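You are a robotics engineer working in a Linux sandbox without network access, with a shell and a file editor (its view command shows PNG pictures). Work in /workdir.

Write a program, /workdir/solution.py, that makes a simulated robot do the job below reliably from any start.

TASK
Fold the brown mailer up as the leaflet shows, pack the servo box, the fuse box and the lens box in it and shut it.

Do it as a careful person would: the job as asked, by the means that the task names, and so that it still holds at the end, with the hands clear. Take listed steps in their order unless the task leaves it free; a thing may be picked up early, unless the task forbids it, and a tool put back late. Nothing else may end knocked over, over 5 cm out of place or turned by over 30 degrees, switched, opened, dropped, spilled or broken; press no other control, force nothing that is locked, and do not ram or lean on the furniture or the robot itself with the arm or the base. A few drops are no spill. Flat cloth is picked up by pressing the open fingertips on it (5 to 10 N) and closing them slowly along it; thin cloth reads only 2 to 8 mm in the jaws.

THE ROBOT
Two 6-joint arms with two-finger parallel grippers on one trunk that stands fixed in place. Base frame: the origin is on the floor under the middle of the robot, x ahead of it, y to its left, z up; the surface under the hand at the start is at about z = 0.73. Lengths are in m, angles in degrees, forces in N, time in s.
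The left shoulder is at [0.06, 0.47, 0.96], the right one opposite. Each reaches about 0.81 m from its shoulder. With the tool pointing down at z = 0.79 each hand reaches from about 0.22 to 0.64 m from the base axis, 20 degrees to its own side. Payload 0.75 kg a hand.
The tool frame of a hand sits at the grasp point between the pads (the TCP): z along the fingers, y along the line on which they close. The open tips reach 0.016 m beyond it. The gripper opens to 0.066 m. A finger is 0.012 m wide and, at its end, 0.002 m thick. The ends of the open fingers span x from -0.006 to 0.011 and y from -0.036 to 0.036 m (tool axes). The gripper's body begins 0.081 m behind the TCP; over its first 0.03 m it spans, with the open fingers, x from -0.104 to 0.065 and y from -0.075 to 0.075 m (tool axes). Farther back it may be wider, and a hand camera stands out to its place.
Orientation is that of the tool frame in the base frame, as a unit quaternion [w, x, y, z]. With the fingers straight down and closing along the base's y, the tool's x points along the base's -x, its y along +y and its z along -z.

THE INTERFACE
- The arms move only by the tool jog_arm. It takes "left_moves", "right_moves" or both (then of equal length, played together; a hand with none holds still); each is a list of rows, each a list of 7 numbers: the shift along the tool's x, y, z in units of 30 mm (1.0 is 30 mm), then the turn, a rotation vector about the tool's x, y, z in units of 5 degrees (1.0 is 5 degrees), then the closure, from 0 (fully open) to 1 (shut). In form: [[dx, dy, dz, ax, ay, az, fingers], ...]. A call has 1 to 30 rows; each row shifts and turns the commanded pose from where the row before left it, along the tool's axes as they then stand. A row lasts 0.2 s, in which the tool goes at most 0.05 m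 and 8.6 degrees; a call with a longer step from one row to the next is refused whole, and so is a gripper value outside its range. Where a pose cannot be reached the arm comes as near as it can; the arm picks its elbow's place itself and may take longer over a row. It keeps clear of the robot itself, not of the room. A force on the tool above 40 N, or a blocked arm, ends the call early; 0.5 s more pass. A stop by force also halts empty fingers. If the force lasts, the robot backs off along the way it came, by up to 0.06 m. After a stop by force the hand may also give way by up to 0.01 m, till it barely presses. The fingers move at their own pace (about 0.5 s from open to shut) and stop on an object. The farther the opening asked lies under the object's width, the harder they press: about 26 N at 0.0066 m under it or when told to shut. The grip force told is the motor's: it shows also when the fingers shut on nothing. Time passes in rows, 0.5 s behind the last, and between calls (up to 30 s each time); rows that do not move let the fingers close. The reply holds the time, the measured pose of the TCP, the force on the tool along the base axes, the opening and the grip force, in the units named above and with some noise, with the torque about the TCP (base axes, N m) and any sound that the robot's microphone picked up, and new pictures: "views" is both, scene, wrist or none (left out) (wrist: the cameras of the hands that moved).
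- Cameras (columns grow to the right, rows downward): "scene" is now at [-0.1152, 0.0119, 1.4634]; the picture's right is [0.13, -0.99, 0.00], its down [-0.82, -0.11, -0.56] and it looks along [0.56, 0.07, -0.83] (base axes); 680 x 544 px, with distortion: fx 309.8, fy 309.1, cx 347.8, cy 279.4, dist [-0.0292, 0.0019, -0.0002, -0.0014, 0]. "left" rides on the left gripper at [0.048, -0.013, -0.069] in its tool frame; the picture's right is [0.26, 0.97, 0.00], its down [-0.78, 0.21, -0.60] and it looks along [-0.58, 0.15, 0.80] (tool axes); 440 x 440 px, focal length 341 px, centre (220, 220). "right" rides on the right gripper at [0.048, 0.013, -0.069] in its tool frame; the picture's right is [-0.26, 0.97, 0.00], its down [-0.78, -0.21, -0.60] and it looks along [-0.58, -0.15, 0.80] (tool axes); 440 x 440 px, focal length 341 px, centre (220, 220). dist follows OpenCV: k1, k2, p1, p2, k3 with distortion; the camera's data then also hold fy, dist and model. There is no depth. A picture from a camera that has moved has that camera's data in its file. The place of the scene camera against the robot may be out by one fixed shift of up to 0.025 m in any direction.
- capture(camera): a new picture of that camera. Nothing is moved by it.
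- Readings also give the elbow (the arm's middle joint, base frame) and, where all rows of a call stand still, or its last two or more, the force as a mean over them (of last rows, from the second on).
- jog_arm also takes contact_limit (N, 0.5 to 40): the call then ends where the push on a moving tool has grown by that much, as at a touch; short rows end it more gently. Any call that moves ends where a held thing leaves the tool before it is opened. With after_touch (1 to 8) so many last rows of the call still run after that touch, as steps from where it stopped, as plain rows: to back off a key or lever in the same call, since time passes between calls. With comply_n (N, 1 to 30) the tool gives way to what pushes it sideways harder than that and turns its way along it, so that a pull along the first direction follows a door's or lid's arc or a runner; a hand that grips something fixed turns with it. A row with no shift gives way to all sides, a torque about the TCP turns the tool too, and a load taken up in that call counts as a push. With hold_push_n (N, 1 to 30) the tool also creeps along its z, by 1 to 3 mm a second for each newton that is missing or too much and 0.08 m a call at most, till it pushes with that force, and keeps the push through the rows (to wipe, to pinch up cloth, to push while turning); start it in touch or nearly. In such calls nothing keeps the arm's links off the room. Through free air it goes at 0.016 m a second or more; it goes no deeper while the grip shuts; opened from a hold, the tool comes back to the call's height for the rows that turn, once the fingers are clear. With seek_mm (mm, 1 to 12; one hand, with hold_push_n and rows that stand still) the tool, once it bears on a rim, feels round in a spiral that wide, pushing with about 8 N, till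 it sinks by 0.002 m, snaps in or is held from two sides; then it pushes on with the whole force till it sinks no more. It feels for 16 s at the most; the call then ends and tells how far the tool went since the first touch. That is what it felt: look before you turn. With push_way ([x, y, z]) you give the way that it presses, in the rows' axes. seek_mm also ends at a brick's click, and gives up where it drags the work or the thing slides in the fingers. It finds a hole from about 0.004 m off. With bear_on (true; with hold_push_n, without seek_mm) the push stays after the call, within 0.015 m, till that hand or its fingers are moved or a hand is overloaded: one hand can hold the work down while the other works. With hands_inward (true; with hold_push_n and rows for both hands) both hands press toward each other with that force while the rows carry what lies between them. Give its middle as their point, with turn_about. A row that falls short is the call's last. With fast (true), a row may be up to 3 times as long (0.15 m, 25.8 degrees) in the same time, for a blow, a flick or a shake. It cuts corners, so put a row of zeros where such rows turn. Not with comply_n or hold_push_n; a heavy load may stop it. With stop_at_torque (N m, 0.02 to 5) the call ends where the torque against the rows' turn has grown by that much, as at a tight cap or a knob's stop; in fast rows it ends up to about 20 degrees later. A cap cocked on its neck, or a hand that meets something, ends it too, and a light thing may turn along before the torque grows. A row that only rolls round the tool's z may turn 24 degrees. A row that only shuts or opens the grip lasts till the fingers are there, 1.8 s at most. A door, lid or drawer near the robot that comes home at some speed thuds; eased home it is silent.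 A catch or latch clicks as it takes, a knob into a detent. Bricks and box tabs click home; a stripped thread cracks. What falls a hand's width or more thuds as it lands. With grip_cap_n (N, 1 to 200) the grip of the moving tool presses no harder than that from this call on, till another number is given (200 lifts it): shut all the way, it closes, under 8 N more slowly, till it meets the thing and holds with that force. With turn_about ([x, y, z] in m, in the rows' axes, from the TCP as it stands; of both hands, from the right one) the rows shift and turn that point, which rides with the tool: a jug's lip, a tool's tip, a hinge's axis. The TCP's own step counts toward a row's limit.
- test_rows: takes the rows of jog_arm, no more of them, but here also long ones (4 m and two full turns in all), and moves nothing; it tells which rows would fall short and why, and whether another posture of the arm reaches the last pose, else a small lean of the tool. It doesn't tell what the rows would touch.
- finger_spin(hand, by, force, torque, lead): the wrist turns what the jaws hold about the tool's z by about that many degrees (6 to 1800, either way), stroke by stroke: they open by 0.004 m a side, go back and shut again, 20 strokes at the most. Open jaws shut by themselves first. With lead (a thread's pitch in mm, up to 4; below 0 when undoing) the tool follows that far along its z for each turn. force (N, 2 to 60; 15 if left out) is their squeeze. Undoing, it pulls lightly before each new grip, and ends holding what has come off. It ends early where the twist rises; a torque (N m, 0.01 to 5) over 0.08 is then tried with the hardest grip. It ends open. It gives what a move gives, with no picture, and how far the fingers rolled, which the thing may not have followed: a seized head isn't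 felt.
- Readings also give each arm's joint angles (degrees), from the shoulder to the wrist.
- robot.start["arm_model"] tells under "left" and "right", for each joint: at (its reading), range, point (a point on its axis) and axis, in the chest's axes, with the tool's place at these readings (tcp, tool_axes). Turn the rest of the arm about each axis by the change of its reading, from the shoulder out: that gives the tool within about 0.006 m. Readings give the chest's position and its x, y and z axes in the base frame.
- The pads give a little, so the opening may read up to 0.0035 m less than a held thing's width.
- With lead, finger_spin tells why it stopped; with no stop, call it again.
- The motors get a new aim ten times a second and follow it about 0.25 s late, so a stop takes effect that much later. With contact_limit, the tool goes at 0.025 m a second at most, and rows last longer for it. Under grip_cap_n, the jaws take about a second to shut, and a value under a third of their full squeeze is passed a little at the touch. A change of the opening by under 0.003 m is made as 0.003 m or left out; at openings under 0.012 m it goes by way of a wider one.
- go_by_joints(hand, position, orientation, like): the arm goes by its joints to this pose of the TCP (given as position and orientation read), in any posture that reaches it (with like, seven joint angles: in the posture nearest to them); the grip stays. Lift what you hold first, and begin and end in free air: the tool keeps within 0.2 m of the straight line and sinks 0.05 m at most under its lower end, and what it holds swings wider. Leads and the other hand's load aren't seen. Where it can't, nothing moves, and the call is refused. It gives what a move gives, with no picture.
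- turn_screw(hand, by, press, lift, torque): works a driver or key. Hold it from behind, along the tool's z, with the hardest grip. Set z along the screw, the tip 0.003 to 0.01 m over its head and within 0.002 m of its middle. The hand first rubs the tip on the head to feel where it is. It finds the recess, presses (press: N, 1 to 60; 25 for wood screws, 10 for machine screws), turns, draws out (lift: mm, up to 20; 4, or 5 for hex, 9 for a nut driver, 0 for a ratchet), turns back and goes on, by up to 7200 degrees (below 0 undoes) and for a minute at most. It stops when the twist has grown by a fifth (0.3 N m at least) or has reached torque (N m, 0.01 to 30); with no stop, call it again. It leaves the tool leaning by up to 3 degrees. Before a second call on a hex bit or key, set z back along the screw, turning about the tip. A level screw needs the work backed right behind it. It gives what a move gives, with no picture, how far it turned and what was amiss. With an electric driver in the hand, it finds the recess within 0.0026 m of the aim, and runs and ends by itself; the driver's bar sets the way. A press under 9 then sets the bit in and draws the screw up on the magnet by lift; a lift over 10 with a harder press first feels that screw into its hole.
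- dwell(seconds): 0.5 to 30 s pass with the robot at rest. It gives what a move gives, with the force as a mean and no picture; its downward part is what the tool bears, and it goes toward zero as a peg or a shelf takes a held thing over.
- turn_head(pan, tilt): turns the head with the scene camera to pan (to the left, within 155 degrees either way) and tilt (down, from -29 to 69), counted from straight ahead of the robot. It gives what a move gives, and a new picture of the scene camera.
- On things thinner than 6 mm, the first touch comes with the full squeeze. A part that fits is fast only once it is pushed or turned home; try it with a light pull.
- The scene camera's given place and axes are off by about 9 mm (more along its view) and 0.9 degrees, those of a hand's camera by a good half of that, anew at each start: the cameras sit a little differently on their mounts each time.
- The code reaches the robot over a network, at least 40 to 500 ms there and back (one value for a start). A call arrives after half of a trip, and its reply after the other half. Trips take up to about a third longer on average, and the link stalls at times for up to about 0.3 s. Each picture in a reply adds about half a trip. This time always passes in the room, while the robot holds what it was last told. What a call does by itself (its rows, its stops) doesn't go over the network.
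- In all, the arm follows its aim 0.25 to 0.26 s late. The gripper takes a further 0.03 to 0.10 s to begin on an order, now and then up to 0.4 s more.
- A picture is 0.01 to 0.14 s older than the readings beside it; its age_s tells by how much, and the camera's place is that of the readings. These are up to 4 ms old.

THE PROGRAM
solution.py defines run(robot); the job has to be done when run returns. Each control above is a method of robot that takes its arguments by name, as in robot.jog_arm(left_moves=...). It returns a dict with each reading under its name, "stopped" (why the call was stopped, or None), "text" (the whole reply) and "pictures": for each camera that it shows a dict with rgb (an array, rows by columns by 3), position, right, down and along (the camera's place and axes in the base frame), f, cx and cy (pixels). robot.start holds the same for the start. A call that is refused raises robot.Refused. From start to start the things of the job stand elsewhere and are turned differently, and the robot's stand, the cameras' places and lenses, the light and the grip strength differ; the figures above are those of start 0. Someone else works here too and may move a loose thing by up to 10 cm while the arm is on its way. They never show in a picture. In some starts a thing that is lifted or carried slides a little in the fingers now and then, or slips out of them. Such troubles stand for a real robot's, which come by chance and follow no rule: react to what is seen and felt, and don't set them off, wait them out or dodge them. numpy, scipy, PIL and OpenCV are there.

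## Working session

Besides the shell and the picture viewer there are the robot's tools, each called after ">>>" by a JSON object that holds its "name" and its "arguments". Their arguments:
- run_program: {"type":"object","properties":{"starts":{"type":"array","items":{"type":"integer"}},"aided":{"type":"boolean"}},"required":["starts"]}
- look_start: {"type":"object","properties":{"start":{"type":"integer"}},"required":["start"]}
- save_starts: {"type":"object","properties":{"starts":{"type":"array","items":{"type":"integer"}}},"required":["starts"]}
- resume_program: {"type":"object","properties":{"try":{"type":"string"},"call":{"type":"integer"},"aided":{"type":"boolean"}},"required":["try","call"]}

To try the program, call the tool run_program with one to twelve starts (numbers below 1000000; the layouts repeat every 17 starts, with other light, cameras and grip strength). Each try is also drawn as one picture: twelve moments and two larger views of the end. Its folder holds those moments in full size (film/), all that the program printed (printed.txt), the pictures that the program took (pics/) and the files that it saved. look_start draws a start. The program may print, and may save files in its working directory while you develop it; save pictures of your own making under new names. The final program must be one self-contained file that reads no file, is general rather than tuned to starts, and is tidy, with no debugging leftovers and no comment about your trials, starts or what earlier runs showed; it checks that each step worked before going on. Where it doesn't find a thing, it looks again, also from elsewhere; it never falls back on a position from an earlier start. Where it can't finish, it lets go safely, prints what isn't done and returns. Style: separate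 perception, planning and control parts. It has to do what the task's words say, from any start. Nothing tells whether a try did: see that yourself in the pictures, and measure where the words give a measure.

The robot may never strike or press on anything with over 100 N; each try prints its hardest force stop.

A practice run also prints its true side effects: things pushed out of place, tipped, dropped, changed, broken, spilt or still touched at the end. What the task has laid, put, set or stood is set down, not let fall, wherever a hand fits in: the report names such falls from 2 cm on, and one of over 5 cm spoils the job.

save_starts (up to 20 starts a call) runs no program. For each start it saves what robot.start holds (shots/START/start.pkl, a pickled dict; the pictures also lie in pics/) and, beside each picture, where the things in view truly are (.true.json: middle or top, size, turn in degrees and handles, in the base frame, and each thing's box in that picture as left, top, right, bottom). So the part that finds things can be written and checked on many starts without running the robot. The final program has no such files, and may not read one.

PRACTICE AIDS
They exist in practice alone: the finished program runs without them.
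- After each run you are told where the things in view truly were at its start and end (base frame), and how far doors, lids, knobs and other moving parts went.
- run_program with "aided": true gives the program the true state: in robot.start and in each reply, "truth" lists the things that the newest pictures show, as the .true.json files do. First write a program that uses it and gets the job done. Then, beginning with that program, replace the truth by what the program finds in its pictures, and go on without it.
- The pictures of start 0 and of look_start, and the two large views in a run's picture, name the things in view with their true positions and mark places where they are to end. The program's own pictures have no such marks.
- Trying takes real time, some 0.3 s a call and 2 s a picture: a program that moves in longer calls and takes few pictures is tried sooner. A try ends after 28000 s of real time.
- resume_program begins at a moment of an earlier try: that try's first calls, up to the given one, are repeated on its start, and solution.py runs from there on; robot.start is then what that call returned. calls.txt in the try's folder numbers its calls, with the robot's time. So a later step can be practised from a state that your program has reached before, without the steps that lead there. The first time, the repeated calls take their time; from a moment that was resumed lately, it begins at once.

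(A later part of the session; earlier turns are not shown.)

```bash
cd /workdir; wc -l src/*.py; ls runs | tail -12; cat dev/hook.py
```

```text
   165 src/a_geom.py
   119 src/b_model.py
   470 src/c_belief.py
    81 src/d_table.py
   228 src/f_plan.py
   210 src/g_poses.py
   178 src/h_layout.py
   199 src/k_control.py
   348 src/m_skills.py
   514 src/n_job.py
  2512 total
079_start8
080_start0
081_start4
082_start0
082_start11
082_start4
082_start7
082_start8
083_start11
083_start4
083_start7
083_start8

import pickle, base64, zlib, sys, time as _time, traceback
np.set_printoptions(precision=1, suppress=True, linewidth=200)
LOG = open('log.txt', 'w')
_print = print
def print(*a):
    LOG.write(' '.join(str(x) for x in a) + '\n'); LOG.flush()
def fmt(v, n=0): return ','.join(f'{x:.{n}f}' for x in v)
TRUE_NAME = {'front': 'front wall', 'back': 'back wall', 'lid': 'lid', 'tuck': 'tuck flap'}
for _s in SIDE:
    TRUE_NAME.update({_s + ' front ear': _s + ' front ear', _s + ' back ear': _s + ' back ear', _s + ' wing': _s + ' lid wing',
                      _s + ' outer': _s + ' outer wall', _s + ' top': _s + ' wall top', _s + ' inner': _s + ' inner wall'})
def short(n): return ''.join(w[0] for w in n.split())
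class Dev:
    calls = 0; truth = {}; seen = set(); derived = set(); log = []; step = 0; job = None
def absorb(r):
    Dev.seen = set(); Dev.derived = set()
    for t in r.get('truth', []):
        n = t['name'].replace('brown mailer ', ''); Dev.truth[n] = t; Dev.seen.add(n)
    m = Dev.truth.get('brown mailer')
    for w, sign in (('front', -1), ('back', 1)):
        ears = [Dev.truth[f'{s} {w} ear'] for s in SIDE if f'{s} {w} ear' in Dev.seen]
        if m and ears and w + ' wall' not in Dev.seen and Dev.truth.get(w + ' wall', {}).get('now', 0) > 30:
            a = np.mean([vec(*e['axis']) * np.sign(e['axis'][2]) for e in ears], 0); u = rot(Z, m['yaw'] + 90) @ X
            Dev.truth[w + ' wall'] = dict(Dev.truth[w + ' wall'], now=round(float(np.degrees(np.arctan2(a[2], sign * a @ u))), 1)); Dev.derived.add(w + ' wall')
def true_folds(seen=False): return {n: Dev.truth[t]['now'] for n, t in TRUE_NAME.items() if t in Dev.truth and (not seen or t in Dev.seen | Dev.derived)}
def true_text():
    m = Dev.truth.get('brown mailer')
    if not m: return ''
    return f"M{fmt(1000*vec(*m['centre'][:2]))},{wrap(m['yaw']+90, 360):.0f}" + (f",t{m['tilt']:.0f} " if m['tilt'] > 0.9 else ' ') + ' '.join(f"{short(n)}={a:.0f}" for n, a in true_folds(True).items() if abs(a) > 1.9)
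SKIP = {'call', 'play', 'follow', 'move', 'go', 'view', 'act', '<lambda>', 'ensure', 'reach_fold', '<listcomp>', 'run', '<module>', 'logged_look', 'checked_ensure', 'logged_move', 'shift', 'command_by_joints', 'main', 'logged_sight'}
def tag():
    names, f = [], sys._getframe(1)
    while f:
        if f.f_code.co_filename == tag.__code__.co_filename and f.f_code.co_name not in SKIP: names.append(f.f_code.co_name)
        f = f.f_back
    return '/'.join(names[::-1][1:][-3:])
_call = Rig.call
def call(self, name, **kw):
    r = _call(self, name, **kw); Dev.calls += 1; absorb(r)
    hands = [h for h in SIDE if h + '_moves' in kw]
    Dev.log.append(dict(n=Dev.calls, name=name, reply={k: (v if k != 'pictures' else {c: {a: b for a, b in p.items() if a != 'rgb'} for c, p in v.items()}) for k, v in r.items() if k not in ('truth',)}, truth=dict(Dev.truth), seen=set(Dev.seen), x=self.belief.x.copy(), cov=self.belief.cov.copy() if name == 'capture' else None,
                        arms={h: (self.arms[h].joints.copy(), self.arms[h].slack.copy(), self.arms[h].push.copy()) for h in hands}, tag=tag()))
    extra = [l[:110] for l in r['text'].split('\n') if not l.startswith(('time', 'left_', 'right_', 'chest', 'head pan', 'left joints allow', 'right joints allow')) and 'stops so far' not in l]
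    if name == 'capture': Dev.pictures.append((kw['camera'], true_folds(True))); return r
    out = f"#{Dev.calls} {tag()}"
    for h in hands:
        out += f" {h[0]}:{fmt(1000*self.belief.axes.T@(self.tip(h)-self.belief.origin))} e{fmt(1000*self.lag(h))} F{fmt(r[h+'_contact_force'])} w{1000*self.opening(h):.1f}/{r[h+'_finger_force']:.0f}"
    print(out, '|', true_text(), *(['!!'] + extra if extra and name == 'jog_arm' else []))
    return r
Rig.call = call
Dev.pictures = []
def true_pose(b):
    m = Dev.truth['brown mailer']; src = [vec(0, 0)]; dst = [vec(*m['centre'][:2])]
    piv = {'front': (-56.5, 0), 'back': (56.5, 0), 'left outer': (0, 93), 'right outer': (0, -93)}
    for n, p in piv.items():
        if TRUE_NAME[n] in Dev.seen: src.append(vec(*p) * MM); dst.append(vec(*Dev.truth[TRUE_NAME[n]]['pivot'][:2]))
    src, dst = np.array(src), np.array(dst); a, c = src - src.mean(0), dst - dst.mean(0); y0 = np.radians(m['yaw'] + 90)
    yaw = np.arctan2((a[:, 0] * c[:, 1] - a[:, 1] * c[:, 0]).sum() + 0.004 * np.sin(y0), (a * c).sum() + 0.004 * np.cos(y0))
    return vec(*(dst.mean(0) - turn(Z, yaw)[:2, :2] @ src.mean(0)), yaw)
_look = Skills.look
def logged_look(self, *hands, **kw):
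    Dev.pictures = []; t = _time.process_time(); o = _look(self, *hands, **kw); b = self.belief
    seen = {}
    for _, folds in Dev.pictures: seen.update(folds)
    text = ''
    if 'brown mailer' in Dev.truth:
        d = b.x[POSE] - true_pose(b); text = f"dP{fmt(1000*d[:2],1)},{np.degrees(wrap(d[2])):.1f} "
    for n in HINGES:
        true = seen.get(n); s = np.degrees(b.spread(FOLD[n]))
        if true is not None and abs(b.fold(n) - true) > 2.5:
            text += f"{short(n)}={b.fold(n):.0f}~{s:.0f}({true:.0f})! "
            if abs(b.fold(n) - true) > max(5, 3 * s):
                text += 'FALSE '
                if CHEAT: b.expect(n, true, 2)
        elif s > 3: text += f"{short(n)}={b.fold(n):.0f}~{s:.0f} "
    print(f"#{Dev.calls} LOOK {tag()} {','.join(hands)} {_time.process_time()-t:.1f}s {text}" + (f"unseen {set(('scene',)+hands)-o.seen} " if len(o.seen) <= len(hands) else '') + (f"missed {[short(m) for m in o.missed]}" if o.missed else ''))
    return o
Skills.look = logged_look
_sight = Boxes.sight_box
def logged_sight(self, hand, name, near):
    ok = _sight(self, hand, name, near); t = next((t for n, t in Dev.truth.items() if n.startswith(name)), None); text = ''
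    if ok: box = self.boxes[name]; text = f"{fmt(1000*box.place[:2])},{box.yaw:.0f}"
    if t: text += f" true {fmt(1000*vec(*t['centre']))},{t['yaw']:.0f}" + (f" tilt {t['tilt']:.0f}" if t.get('tilt', 0) > 1 else '')
    print(f"#{Dev.calls} SIGHT {tag()} {hand} {name} {ok} {text}")
    return ok
Boxes.sight_box = logged_sight
def checkpoint(job, name):
    rig = job.rig
    arms = {h: dict(a.__dict__, goal=tuple(a.goal), command=tuple(a.command)) for h, a in rig.arms.items()}
    views = {c: dict(v.__dict__, rgb=v.rgb.shape, smooth=None) for c, v in job.last_views.items()}
    extra = {k: v for k, v in job.__dict__.items() if k not in ('rig', 'belief', 'bay', 'boxes', 'last_views')}
    pickle.dump(dict(time=rig.reply['time'], calls=Dev.calls, step=Dev.step, truth=Dev.truth, belief=rig.belief.__dict__, arms=arms, clicks=rig.clicks, views=views, extra=extra,
                     bay=job.bay and tuple(job.bay), boxes={n: tuple(b) for n, b in job.boxes.items()}), open(f'state_{Dev.calls}.pkl', 'wb'))
    print(f"== {Dev.calls} t={rig.reply['time']:.0f} {name}", true_text())
class Abort(Exception): pass
Dev.tries = {}; Dev.first = 0; BUDGET = 1100; RETRIES = 2
_ensure = Skills.ensure
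def checked_ensure(self, aim, done, act, *a, **kw):
    def main():
        Dev.tries[aim] = Dev.tries.get(aim, 0) + 1
        checkpoint(self, aim)
        if Dev.calls - Dev.first > BUDGET or (Dev.tries[aim] > RETRIES and not aim.startswith(('move', 'tow', 'fold the back part', 'pack'))): raise Abort(aim)
        act()
    return _ensure(self, aim, done, main, *a, **kw)
Skills.ensure = checked_ensure
def begin(robot):
    job = Job(robot); rig = job.rig
    if STATES and robot.start['time'] > 1:
        s = pickle.loads(zlib.decompress(base64.b64decode(STATES[min(STATES, key=lambda t: abs(t - robot.start['time']))])))
        Dev.calls, Dev.truth, Dev.step, rig.clicks = s['calls'], s['truth'], s['step'], s['clicks']; rig.belief.__dict__.update(s['belief']); job.__dict__.update(s['extra'])
        for h, a in s['arms'].items(): rig.arms[h].__dict__.update(a, goal=Pose(*a['goal']), command=Pose(*a['command']))
        job.bay = s['bay'] and Bay(*s['bay']); job.boxes = {n: Box(*b) for n, b in s['boxes'].items()}
        for c, v in s['views'].items():
            job.last_views[c] = View.__new__(View); job.last_views[c].__dict__.update(v, rgb=np.zeros(v['rgb'], np.uint8))
    absorb(robot.start); Dev.first = Dev.calls
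    return job
def run(robot):
    job = Dev.job = begin(robot); steps = job.steps(); result = 'DONE'
    try:
        for Dev.step in range(Dev.step, min(UPTO, len(steps))):
            checkpoint(job, 'STEP ' + steps[Dev.step][0]); steps[Dev.step][1]()
        Dev.step += 1; checkpoint(job, 'END')
        if UPTO >= len(steps): job.let_go()
    except (Failure, Abort) as failure:
        result = f'STOPPED in {steps[min(Dev.step, len(steps) - 1)][0]}: {failure}'
    except Exception:
        print(traceback.format_exc()); result = 'CRASH'
    print('RESULT', result, f"t={job.rig.reply['time']:.0f} cpu={_time.process_time():.0f}", true_text()); _print(result)
    pickle.dump(Dev.log, open('log.pkl', 'wb'))
_move = Rig.move
def logged_move(self, paths, *a, **kw):
    if self.belief.spread(POSE)[0] < 0.02 and NEAR:
        fr = self.belief.frames(); up = [n for n in PANELS if fr[n][0][2, 2] < 0.95]; low = {}
        fine = subdivide({h: [self.goal(h)] + list(p) for h, p in paths.items()}, 0.02, 10)
        for h, path in fine.items():
            o = OTHER[h]; tree = cKDTree(body_cloud(fine[o][-1] if o in fine else self.goal(o)))
            for p in path:
                B = body_cloud(p); g = {short(n): panel_gap(fr, n, B) for n in up}
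                g['table'] = B[:, 2].min() - TABLE; g['hand'] = tree.query(B[::3], distance_upper_bound=0.03)[0].min()
                g['plate'] = np.hypot(np.maximum(B[:, 0] - 0.18, 0), np.maximum(B[:, 2] - 0.83, 0)).min()
                for k, v in g.items(): low[h[0] + ':' + k] = min(low.get(h[0] + ':' + k, 1), v)
        bad = [f'{k}={1000*v:.0f}' for k, v in low.items() if v < 0.004]
        if bad: print('   near', *bad)
    return _move(self, paths, *a, **kw)
Rig.move = logged_move
NEAR = True
CHEAT = False
```

```bash
cd /workdir; cat src/n_job.py
```

```text
# ----------------------------------------------------------------------------
# The job, step by step
# ----------------------------------------------------------------------------

class Job(Boxes):

    @property
    def lead(self):
        return lead_hand(self.bay)

    @property
    def helper(self):
        return OTHER[self.lead]

    def steps(self):
        return [("find the mailer and calibrate the arms", self.get_bearings),
                ("lay the blank out within reach", self.lay_out),
                ("lift the edges of the side walls", self.lift_side_edges),
                ("raise the back wall", self.raise_back),
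                ("raise the front wall", self.raise_front),
                ("turn the ears in", self.turn_ears),
                ("fold and lock the side walls", self.fold_sides),
                ("pack the boxes", self.pack_boxes),
                ("bend the tuck and the wings", self.bend_flaps),
                ("shut the lid", self.shut_lid)]

    def reach_fold(self, hinge, least, act):
        self.ensure(f"fold the {hinge} part", lambda: self.belief.knows(hinge) and self.belief.fold(hinge) >= least, act)

    def get_bearings(self):
        for hand in SIDE:
            self.rig.jump(hand, home(hand))
        for head in (None, (0, 56), (12, 62), (-12, 50)):
            if head:
                self.rig.call("turn_head", pan=head[0], tilt=head[1])
            view = self.view("scene")
            fit = search_mailer(self.belief, view)
            self.bay = survey_bay(fit.belief, view) if trusted(fit) and fit.score > 40 else None
            if self.bay:
                break
        else:
            raise Failure("the mailer and its bay are not to be seen")
        self.belief.adopt(fit.belief)
        self.ensure("calibrate the arms", lambda: all(self.belief.spread(ZEROS[hand])[3:].max() < 0.012 for hand in SIDE),
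                    lambda: self.calibrate(CALIBRATION_VIEWS))
        self.bay = survey_bay(self.belief, self.view("scene")) or self.bay

    def calibrate(self, views):
        """Learns the arms' and cameras' errors by looking at the flat blank in many attitudes."""
        for hand in SIDE:
            for *angles, (u, v), distance in views:
                pose = vantage_near(self.obstacles(hand), self.belief.point(u, SIDE[hand] * v, 0), distance, *angles)
                if pose is not None:
                    with contextlib.suppress(NoWay):
                        self.travel(hand, pose, hold=2)
                        self.look(hand, slip=0)
                        self.belief.adopt(fit_fingers(self.belief, self.last_views[hand]))
            self.go_home(hand)

    def lay_out(self):
        flat, upright = work_places(self.bay)

        def make_room():
            self.make_room(swept_room(self.belief, flat) + work_room(self.bay, flat, FLAT_WORK_ROOM),
                           work_room(self.bay, upright, UPRIGHT_WORK_ROOM))

        def tow():
            make_room()
            self.tow(flat)

        self.ensure("tow the blank", lambda: lies_at(self.belief, flat, 8 * MM, 3), tow, tries=5)
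        self.calibrate(WORKING_VIEWS)
        self.belief.end_calibration()
        make_room()

    def nip(self, hand, nip):
        """Spans a flat panel with the jaws and rolls the hand over the inner finger, which creases the panel up."""
        rig = self.rig

        def pose(roll, opening=FULL_OPENING):
            return nip_pose(self.belief, nip, roll, opening)

        def pinching(rolls):
            return [pose(roll, rig.opening(hand))._replace(grip=1.0) for roll in rolls]

        self.approach(hand, lambda: shifted(pose(NIP_LEVEL), 8 * MM * Z))
        rig.land(hand, pose(NIP_LEVEL))
        for stroke in range(2):
            rig.press(hand, nip.push, nip.finger)
            if stroke == 0:
                rig.go(hand, pose(NIP_LEVEL, FULL_OPENING - (nip.gap + 3) * MM), hold=1)
            rig.grip(hand, 1.0, hold=3, grip_cap_n=6)
            rig.go(hand, *pinching(np.linspace(NIP_LEVEL, nip.roll, 7)[1:]), step_angle=8.3, hold=4 * stroke,
                   grip_cap_n=nip.squeeze)
            if stroke == 0 and rig.opening(hand) < 0.03:
                raise Failure(f"the finger slipped off the {nip.panel} part")
            rig.exert(hand, -Z * nip.push * 0.7, nip.finger)
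            rig.go(hand, *pinching(nip.roll - vec(7, 15, 22)), grip_cap_n=6)
            rig.exert(hand, -4 * Z, nip.finger)
            level = [pose(NIP_LEVEL)] if stroke == 0 or nip.panel == "front" else []
            rig.go(hand, pose(nip.roll - 22), *level, step_angle=4, **FREE_GRIP)

    def lift_edge(self, hand, part, rest):
        nip = nip_for(hand, part)

        def act():
            self.go_home(OTHER[hand])
            with self.folding({nip.panel: (rest, 8)}):
                self.nip(hand, nip)
            self.retire(hand)
            self.measure(hand, [nip.panel])

        self.reach_fold(nip.panel, 0.6 * rest, act)

    def lift_side_edges(self):
        for hand in (self.helper, self.lead):
            self.lift_edge(hand, "inner", 20)

    def raise_back(self):
        hand, wing = self.lead, self.lead + " wing"

        def by_the_wing():
            self.lift_edge(hand, "wing", 5)
            self.anchor(self.helper)
            with self.folding({"back": (48, 15), "lid": (1, 3), "tuck": (0, 2), wing: (15, 8)}):
                self.swing_back_up(hand)
            self.measure(hand, ["back", "lid", wing])

        def by_the_tuck():
            self.anchor(self.helper)
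            with self.folding({"back": (80, 6), "lid": (1, 3), "tuck": (0, 3)}):
                self.bend(hand, "back", 146, lambda angle: back_push_pose(self.belief, hand, angle), "tuck", 1.25, 20)
            self.measure(hand, ["back", "lid", "tuck"])

        self.reach_fold("back", 30, by_the_wing)
        self.reach_fold("back", 76, by_the_tuck)

    def swing_back_up(self, hand):
        """Slides a finger under a wing, grips it, and swings the lid and the back wall up by it."""
        rig = self.rig

        def hold(back, grip=1.0):
            return wing_hold_pose(self.belief, hand, back, grip)

        self.approach(hand, lambda: scoop_pose(self.belief, hand, 145))
        rig.go(hand, scoop_pose(self.belief, hand, 112), hold(0, 0.0), step=0.006)
        rig.go(hand, *(hold(0, grip) for grip in np.linspace(0.1, 0.9, 9)))
        rig.go(hand, hold(0), hold=3, grip_cap_n=14)
        for angles in (np.linspace(8, 102, 12), np.linspace(92, 60, 4)):
            rig.go(hand, *map(hold, angles), step=0.012)
        rig.grip(hand, 0.6, **FREE_GRIP)
        rig.back_out(hand, 0.05)

    def keep_in_place(self, hand):
        """Anchors the mailer with a hand at the place where its walls are folded."""
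        place = work_places(self.bay)[1]
        self.ensure("tow the mailer", lambda: lies_at(self.belief, place, 12 * MM, 4), lambda: self.tow(place))
        self.anchor(hand)

    def raise_front(self):
        hand, nip = self.lead, nip_for(self.lead, "front")

        def lift():
            self.keep_in_place(self.helper)
            with self.folding({"front": (28, 8), "back": (75, 6)}):
                self.nip(hand, nip)
            self.retire(hand)
            self.measure(hand, ["front"])

        def curl():
            self.keep_in_place(self.helper)
            with self.folding({"front": (80, 8)}):
                self.curl_front(hand, nip)
            self.retire(hand)
            self.measure(hand, ["front"])

        room = work_room(self.bay, work_places(self.bay)[1], UPRIGHT_WORK_ROOM)
        self.go_home(hand)
        self.make_room(room, room)
        self.reach_fold("front", 22, lift)
        self.reach_fold("front", 62, curl)

    def curl_front(self, hand, nip):
        """Turns the nipped front wall right over with the outer finger, so that it stays up."""
        rig, inward, finger = self.rig, self.belief.axes @ X, TIP - 0.02 * nip.finger * Y

        def pose(angle):
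            return curl_pose(self.belief, nip, start, angle)

        start = self.belief.fold("front")
        self.approach(hand, lambda: shifted(pose(start), -6 * MM * inward))
        rig.exert(hand, 3 * inward, at=finger)
        rig.go(hand, pose(start), hold=1)
        angles = [start] + [angle for angle in (43, 64, 90, 111, 139) if angle > start + 4]
        for first, last in zip(angles, angles[1:]):
            force = 4 * inward if last <= 90 else 5 * inner_normal(self.belief, "front", {"front": last})
            rig.exert(hand, force, at=finger)
            rig.go(hand, *map(pose, np.linspace(first, last, 4)[1:]), step=0.005)
        rig.wait(10)
        rig.exert(hand, 0)
        rig.go(hand, *map(pose, (125, 110, 95, 80)), shifted(pose(76), -6 * MM * inward), step=0.008)

    def turn_ear(self, hand, wall):
        ear = f"{hand} {wall} ear"

        def act():
            if not self.rig.pressing(OTHER[hand]):
                self.go_home(hand)
                self.keep_in_place(OTHER[hand])
            with self.folding({ear: (88, 8), wall: (66, 5)}):
                self.bend(hand, ear, 150, lambda angle: ear_push_pose(self.belief, hand, wall, angle), ear, 2.0, 10)
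            self.measure(hand, [ear, wall])

        self.reach_fold(ear, 80, act)

    def turn_ears(self):
        for hand, wall in itertools.product((self.lead, self.helper), ("back", "front")):
            self.turn_ear(hand, wall)

    def is_locked(self, hand):
        outer, top, inner = map(self.belief.fold, wall_hinges(hand))
        return self.belief.knows(hand + " outer") and abs(outer - 90) < 8 and abs(top + inner - 180) < 14

    def fold_sides(self):
        def first_wall():
            self.stand_walls()
            self.fold_wall(self.lead)

        def second_wall():
            self.clamp(self.lead)
            self.fold_wall(self.helper)

        self.ensure(f"lock the {self.lead} wall", lambda: self.is_locked(self.lead), first_wall)
        self.ensure(f"lock the {self.helper} wall", lambda: self.is_locked(self.helper), second_wall)
        self.let_go()

    def hold_front(self):
        """Grips the front wall upright and bears down on it, which holds the floor on the table."""
        rig, hand = self.rig, self.helper
        if not rig.pressing(hand):
            self.approach(hand, lambda: shifted(front_hold_pose(self.belief, hand, 0.2), 0.025 * Z), back=0.02)
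            with self.folding({"front": (UPRIGHT, 4)}):
                rig.land(hand, front_hold_pose(self.belief, hand, 0.2), step=0.008)
                rig.grip(hand, 1.0, hold=4)
                rig.press(hand, 14)

    def stand_walls(self):
        """Holds the front wall upright, and pushes the back wall as far up as it will stay."""
        rig, hand = self.rig, self.lead

        def pose(angle):
            return back_push_pose(self.belief, hand, angle)

        self.hold_front()
        if self.belief.fold("back") < 76:
            self.approach(hand, lambda: pose(self.belief.fold("back") - 4), back=0.02)
            with self.folding({"back": (80, 4)}):
                rig.go(hand, *map(pose, np.linspace(self.belief.fold("back"), 92, 4)), step=0.008, hold=5)
                rig.go(hand, pose(82), pose(72), step=0.004)
        for _ in range(4):
            self.measure(hand, ["front", "back"])
            short = UPRIGHT - self.belief.fold("front")
            if abs(short) < 2.5:
                return
            with self.folding({"front": (UPRIGHT, 3)}):
                hinge = self.belief.point(-56.5, 0, 1.5), self.belief.axes @ Y
                rig.go(self.helper, swung(rig.goal(self.helper), *hinge, short), step_angle=2, hold=2)
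        raise Failure("the front wall does not stand upright")

    def hold_back(self):
        """Draws the back wall upright by an ear, while a pinched side wall keeps the front wall so."""
        rig, hand = self.rig, self.helper

        def astride():
            return ear_hold_pose(self.belief, hand, self.belief.fold("back"), grip_for(30))

        self.approach(hand, lambda: shifted(astride(), 0.035 * Z), back=0.01)
        with self.folding({"back": (90, 3), hand + " back ear": (90, 3)}):
            rig.land(hand, astride(), step=0.008)
            rig.grip(hand, 1.0, hold=4)
            rig.exert(hand, -8 * Z)
            rig.go(hand, ear_hold_pose(self.belief, hand, 90), step=0.002, hold=3)

    def fold_wall(self, hand):
        """Lifts a side wall, rolls it over the ears and presses its tabs home."""
        rig, s, hinges = self.rig, SIDE[hand], wall_hinges(hand)

        def pose(at):
            return wall_pose(self.belief, hand, between_keys(keys, at))

        def follow(first, last):
            for at in np.arange(first + 0.5, last + 0.1, 0.5):
                rig.exert(hand, pose(at)[1], at=TIP + 0.018 * s * Y)
                rig.go(hand, *(pose(at - less / 8)[0] for less in (3, 2, 1, 0)), step=0.008, hold=int(at > WALL_UPRIGHT))

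        keys, clicks = np.array(WALL_KEYS, float), rig.clicks
        keys[0, 2] = self.belief.fold(hand + " inner") - 3
        self.approach(hand, lambda: shifted(pose(0)[0], 0.02 * s * self.belief.axes @ Y))
        with self.folding(dict(zip(hinges, ((90, 3), (8, 8), (34, 8))))):
            rig.go(hand, pose(0)[0], step=0.008)
            follow(0, WALL_UPRIGHT)
        self.look(hand, slip=1.5 * MM)
        ears = {f"{hand} {wall} ear": (90, 2) for wall in ("front", "back")}
        with self.folding({**ears, **dict(zip(hinges, ((90, 3), (70, 8), (110, 8))))}):
            follow(WALL_UPRIGHT, WALL_ROLLED)
            self.pinch_wall(hand)
        if hand == self.lead:
            self.hold_back()
        with self.folding({"front": (87, 4), "back": (87, 4), **{name: (90, 15) for name in hinges}}):
            self.lock_wall(hand, clicks + 2)
        self.measure(hand, hinges)

    def pinch_wall(self, hand):
        """Pinches a rolled wall together, which brings its tabs over their slots."""
        def pinch(opening):
            return wall_pinch_pose(self.belief, hand, opening)

        self.rig.exert(hand, 2 * Z)
        self.rig.go(hand, pinch(28), step=0.003)
        self.rig.go(hand, pinch(20)._replace(grip=1.0), hold=2)
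        self.rig.go(hand, pinch(9.4)._replace(grip=1.0), step=0.003, hold=3)
        self.rig.press(hand, 10)

    def lock_wall(self, hand, clicks):
        """Presses a pinched wall down; if its tabs do not bring the count of clicks to `clicks`, also from the top."""
        rig = self.rig
        for force in (18, 28, 8):
            rig.exert(hand, -force * Z)
            rig.go(hand, rig.goal(hand), hold=3)
        rig.exert(hand, 0)
        rig.grip(hand, grip_for(30))
        rig.back_out(hand, 0.07, step=0.015)
        if rig.clicks < clicks:
            rig.go(hand, over_wall_pose(self.belief, hand, 0, 88.5, 76, 4), hold=2)
            rig.land(hand, over_wall_pose(self.belief, hand, 0, 88.5, 64, 4))
            rig.press(hand, 22)
            rig.wait(1)
            rig.press(hand, 0)
            rig.shift(hand, 0.015 * Z)

    def clamp(self, hand):
        """Holds the mailer by a locked side wall."""
        self.approach(hand, lambda: over_wall_pose(self.belief, hand, 10, 89.7, 75, 26), back=0.01)
        self.rig.land(hand, over_wall_pose(self.belief, hand, 10, 89.7, 35, 26), step=0.015)
        self.rig.grip(hand, 1.0, hold=4)
        self.rig.press(hand, 8)

    def pack(self, name):
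        def act():
            plan = best_transfer(self.grasps(name), slot(self.belief, name), self.both_obstacles(without=name), True)
            if plan:
                self.transfer(name, *plan, inside=True)
            else:
                self.park([name], Zones(swept_room(self.belief, self.belief.x[POSE])))

        self.ensure(f"pack the {name} box", lambda: is_packed(self.belief, self.box(name)), act, tries=6)

    def pack_boxes(self):
        self.look(slip=2 * MM)
        for name in SLOTS:
            self.pack(name)

    def hold_inside(self, hand):
        """Holds the mailer down by the packed box on the hand's side."""
        def pose():
            return inside_hold_pose(self.belief, hand, self.boxes["fuse" if hand == "left" else "servo"])

        if not self.rig.pressing(hand):
            self.go_home(OTHER[hand])
            self.travel(hand, shifted(pose(), 8 * MM * Z - 0.085 * pose().axes[:, 2]))
            self.rig.go(hand, shifted(pose(), 8 * MM * Z))
            self.rig.land(hand, pose())
            self.rig.press(hand, 15)

    def leave_inside(self, hand):
        if self.rig.pressing(hand):
            self.rig.exert(hand, 0)
            self.rig.shift(hand, 5 * MM * Z)
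            self.rig.back_out(hand, 0.085)

    def bend_flaps(self):
        def bend(hand, hinge, rest, move):
            def act():
                self.leave_inside(hand)
                self.hold_inside(OTHER[hand])
                with self.folding({hinge: (rest, 15), "lid": (self.belief.fold("lid"), 3)}):
                    move(hand)
                self.measure(hand, [hinge, "lid"])

            self.reach_fold(hinge, 0.82 * rest, act)

        bend(self.helper, "tuck", 60, self.bend_tuck)
        for hand in (self.helper, self.lead):
            bend(hand, hand + " wing", 103, self.bend_wing)
        self.go_home(self.lead)
        self.leave_inside(self.helper)

    def bend_tuck(self, hand):
        rig = self.rig

        def pose(angle, grip=1.0):
            return tuck_hold_pose(self.belief, hand, angle, grip)

        self.approach(hand, lambda: pose(self.belief.fold("tuck"), 0.6))
        rig.grip(hand, 1.0, hold=4, grip_cap_n=14)
        rig.go(hand, *map(pose, np.linspace(self.belief.fold("tuck"), 105, 13)), step_angle=5)
        rig.wait(6)
        rig.go(hand, *map(pose, np.linspace(105, 68, 5)), step_angle=5)
        rig.grip(hand, 0.7, **FREE_GRIP)
        rig.back_out(hand, 0.07)

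    def bend_wing(self, hand):
        """Folds a wing right over and pinches it to the lid, so that it springs back no farther than square."""
        rig, wing = self.rig, hand + " wing"

        def pose(angle):
            return wing_pose(self.belief, hand, angle)

        def normal(angle):
            return inner_normal(self.belief, wing, {wing: angle})

        self.approach(hand, lambda: shifted(pose(self.belief.fold(wing)), -0.01 * normal(self.belief.fold(wing))), 0.04)
        angles = [self.belief.fold(wing)] + [a for a in (30, 60, 90, 115, 140) if a > self.belief.fold(wing) + 5]
        for first, last in zip(angles, angles[1:]):
            force = 3 * normal(last - 10) * ((0.3, 1, 0) if last > 120 else 1)
            rig.exert(hand, force, at=TIP + 0.025 * SIDE[hand] * Y)
            rig.go(hand, *map(pose, np.linspace(first, last, 5)[1:]), step=0.006)
        rig.exert(hand, 0)
        rig.go(hand, pose(160), pose(175)._replace(grip=1.0), hold=4, grip_cap_n=9)
        rig.wait(10)
        rig.go(hand, *map(pose, (160, 140, 120, 100, 80)), step=0.008, **FREE_GRIP)
        rig.back_out(hand, 0.04)

    def hold_wall(self, hand):
        self.bear_on(hand, lambda: wall_hold_pose(self.belief, hand), 18, -SIDE[hand])

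    def shut_lid(self):
        def crease():
            self.hold_wall(self.helper)
            with self.folding({"lid": (49, 10), "tuck": (60, 8)}):
                self.crease_lid(self.lead)
            self.measure(self.lead, ["lid", "tuck"])

        def shut():
            self.reach_fold("lid", 35, crease)
            self.hold_wall(self.helper)
            with self.folding({"lid": (88, 12), "tuck": (90, 4), "left wing": (90, 4), "right wing": (90, 4)}):
                self.tuck_in(self.lead)
            self.go_home(self.helper)
            self.measure(self.lead, ["lid"])

        self.reach_fold("lid", 86, shut)

    def crease_lid(self, hand):
        """Draws the lid forward by the root of its tuck and holds it there till its crease has set."""
        rig = self.rig

        def pose(lid, tuck):
            return crease_pose(self.belief, hand, lid, tuck)

        def short_of_tuck():
            return shifted(pose(self.belief.fold("lid"), self.belief.fold("tuck")), -8 * MM * inner_normal(self.belief, "tuck", {}))

        self.approach(hand, short_of_tuck, back=0.02)
        rig.go(hand, pose(self.belief.fold("lid"), self.belief.fold("tuck")), step=0.004)
        angles = [self.belief.fold("lid")] + [a for a in (12, 25, 40, 55, 68, 78) if a > self.belief.fold("lid") + 3]
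        for first, last in zip(angles, angles[1:]):
            along, _, across = self.belief.frames({"lid": last})["lid"][0].T
            rig.exert(hand, 2.7 * across - 4 * along)
            rig.go(hand, pose((first + last) / 2, 72), pose(last, 72), step=0.008)
        rig.wait(10)
        rig.exert(hand, 0)
        rig.go(hand, pose(65, 65), pose(52, 60), pose(40, 55), step=0.008)
        self.retire(hand, 0.02)

    def tuck_in(self, hand):
        """Squeezes the tuck under the lid, steers it in behind the front wall, and presses the lid down."""
        rig, s = self.rig, SIDE[hand]

        def angles(at):
            keys = [(self.belief.fold("lid"), self.belief.fold("tuck")), (53, 78), (54, 96), (55, 113), (62, 114), (70, 107)]
            return between_keys(keys, at)

        def pose(at):
            return straddle_pose(self.belief, hand, *angles(at))

        self.approach(hand, lambda: shifted(pose(0), 8 * MM * Z), back=0.02)
        for at in np.arange(0.5, 5.1, 0.5):
            folds = dict(zip(("lid", "tuck"), angles(at)))
            rig.exert(hand, min(3, 1 + at) * inner_normal(self.belief, "tuck", folds)
                      + np.interp(at, (0, 3, 5), (0, 1, 2.5)) * inner_normal(self.belief, "lid", folds))
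            rig.go(hand, pose(at - 0.25), pose(at), step=0.005, step_angle=3)
        rig.exert(hand, -3 * Z, at=TIP + 0.025 * s * Y)
        rig.go(hand, lid_press_pose(self.belief, hand, 71, 46, -24), lid_press_pose(self.belief, hand, 72), step_angle=3)
        rig.go(hand, *(lid_press_pose(self.belief, hand, lid) for lid in (78, 84, 91)), step=0.005)
        rig.press(hand, 6, s)
        rig.wait(10)
        self.retire(hand)


def run(robot):
    job = Job(robot)
    steps = job.steps()
    try:
        while steps:
            steps[0][1]()
            steps.pop(0)
        print("The mailer is folded, packed and shut.")
    except Failure as failure:
        print(f"Stopped: {failure}. Not done: {'; '.join(name for name, _ in steps)}.")
    with contextlib.suppress(Failure):
        job.let_go()
```

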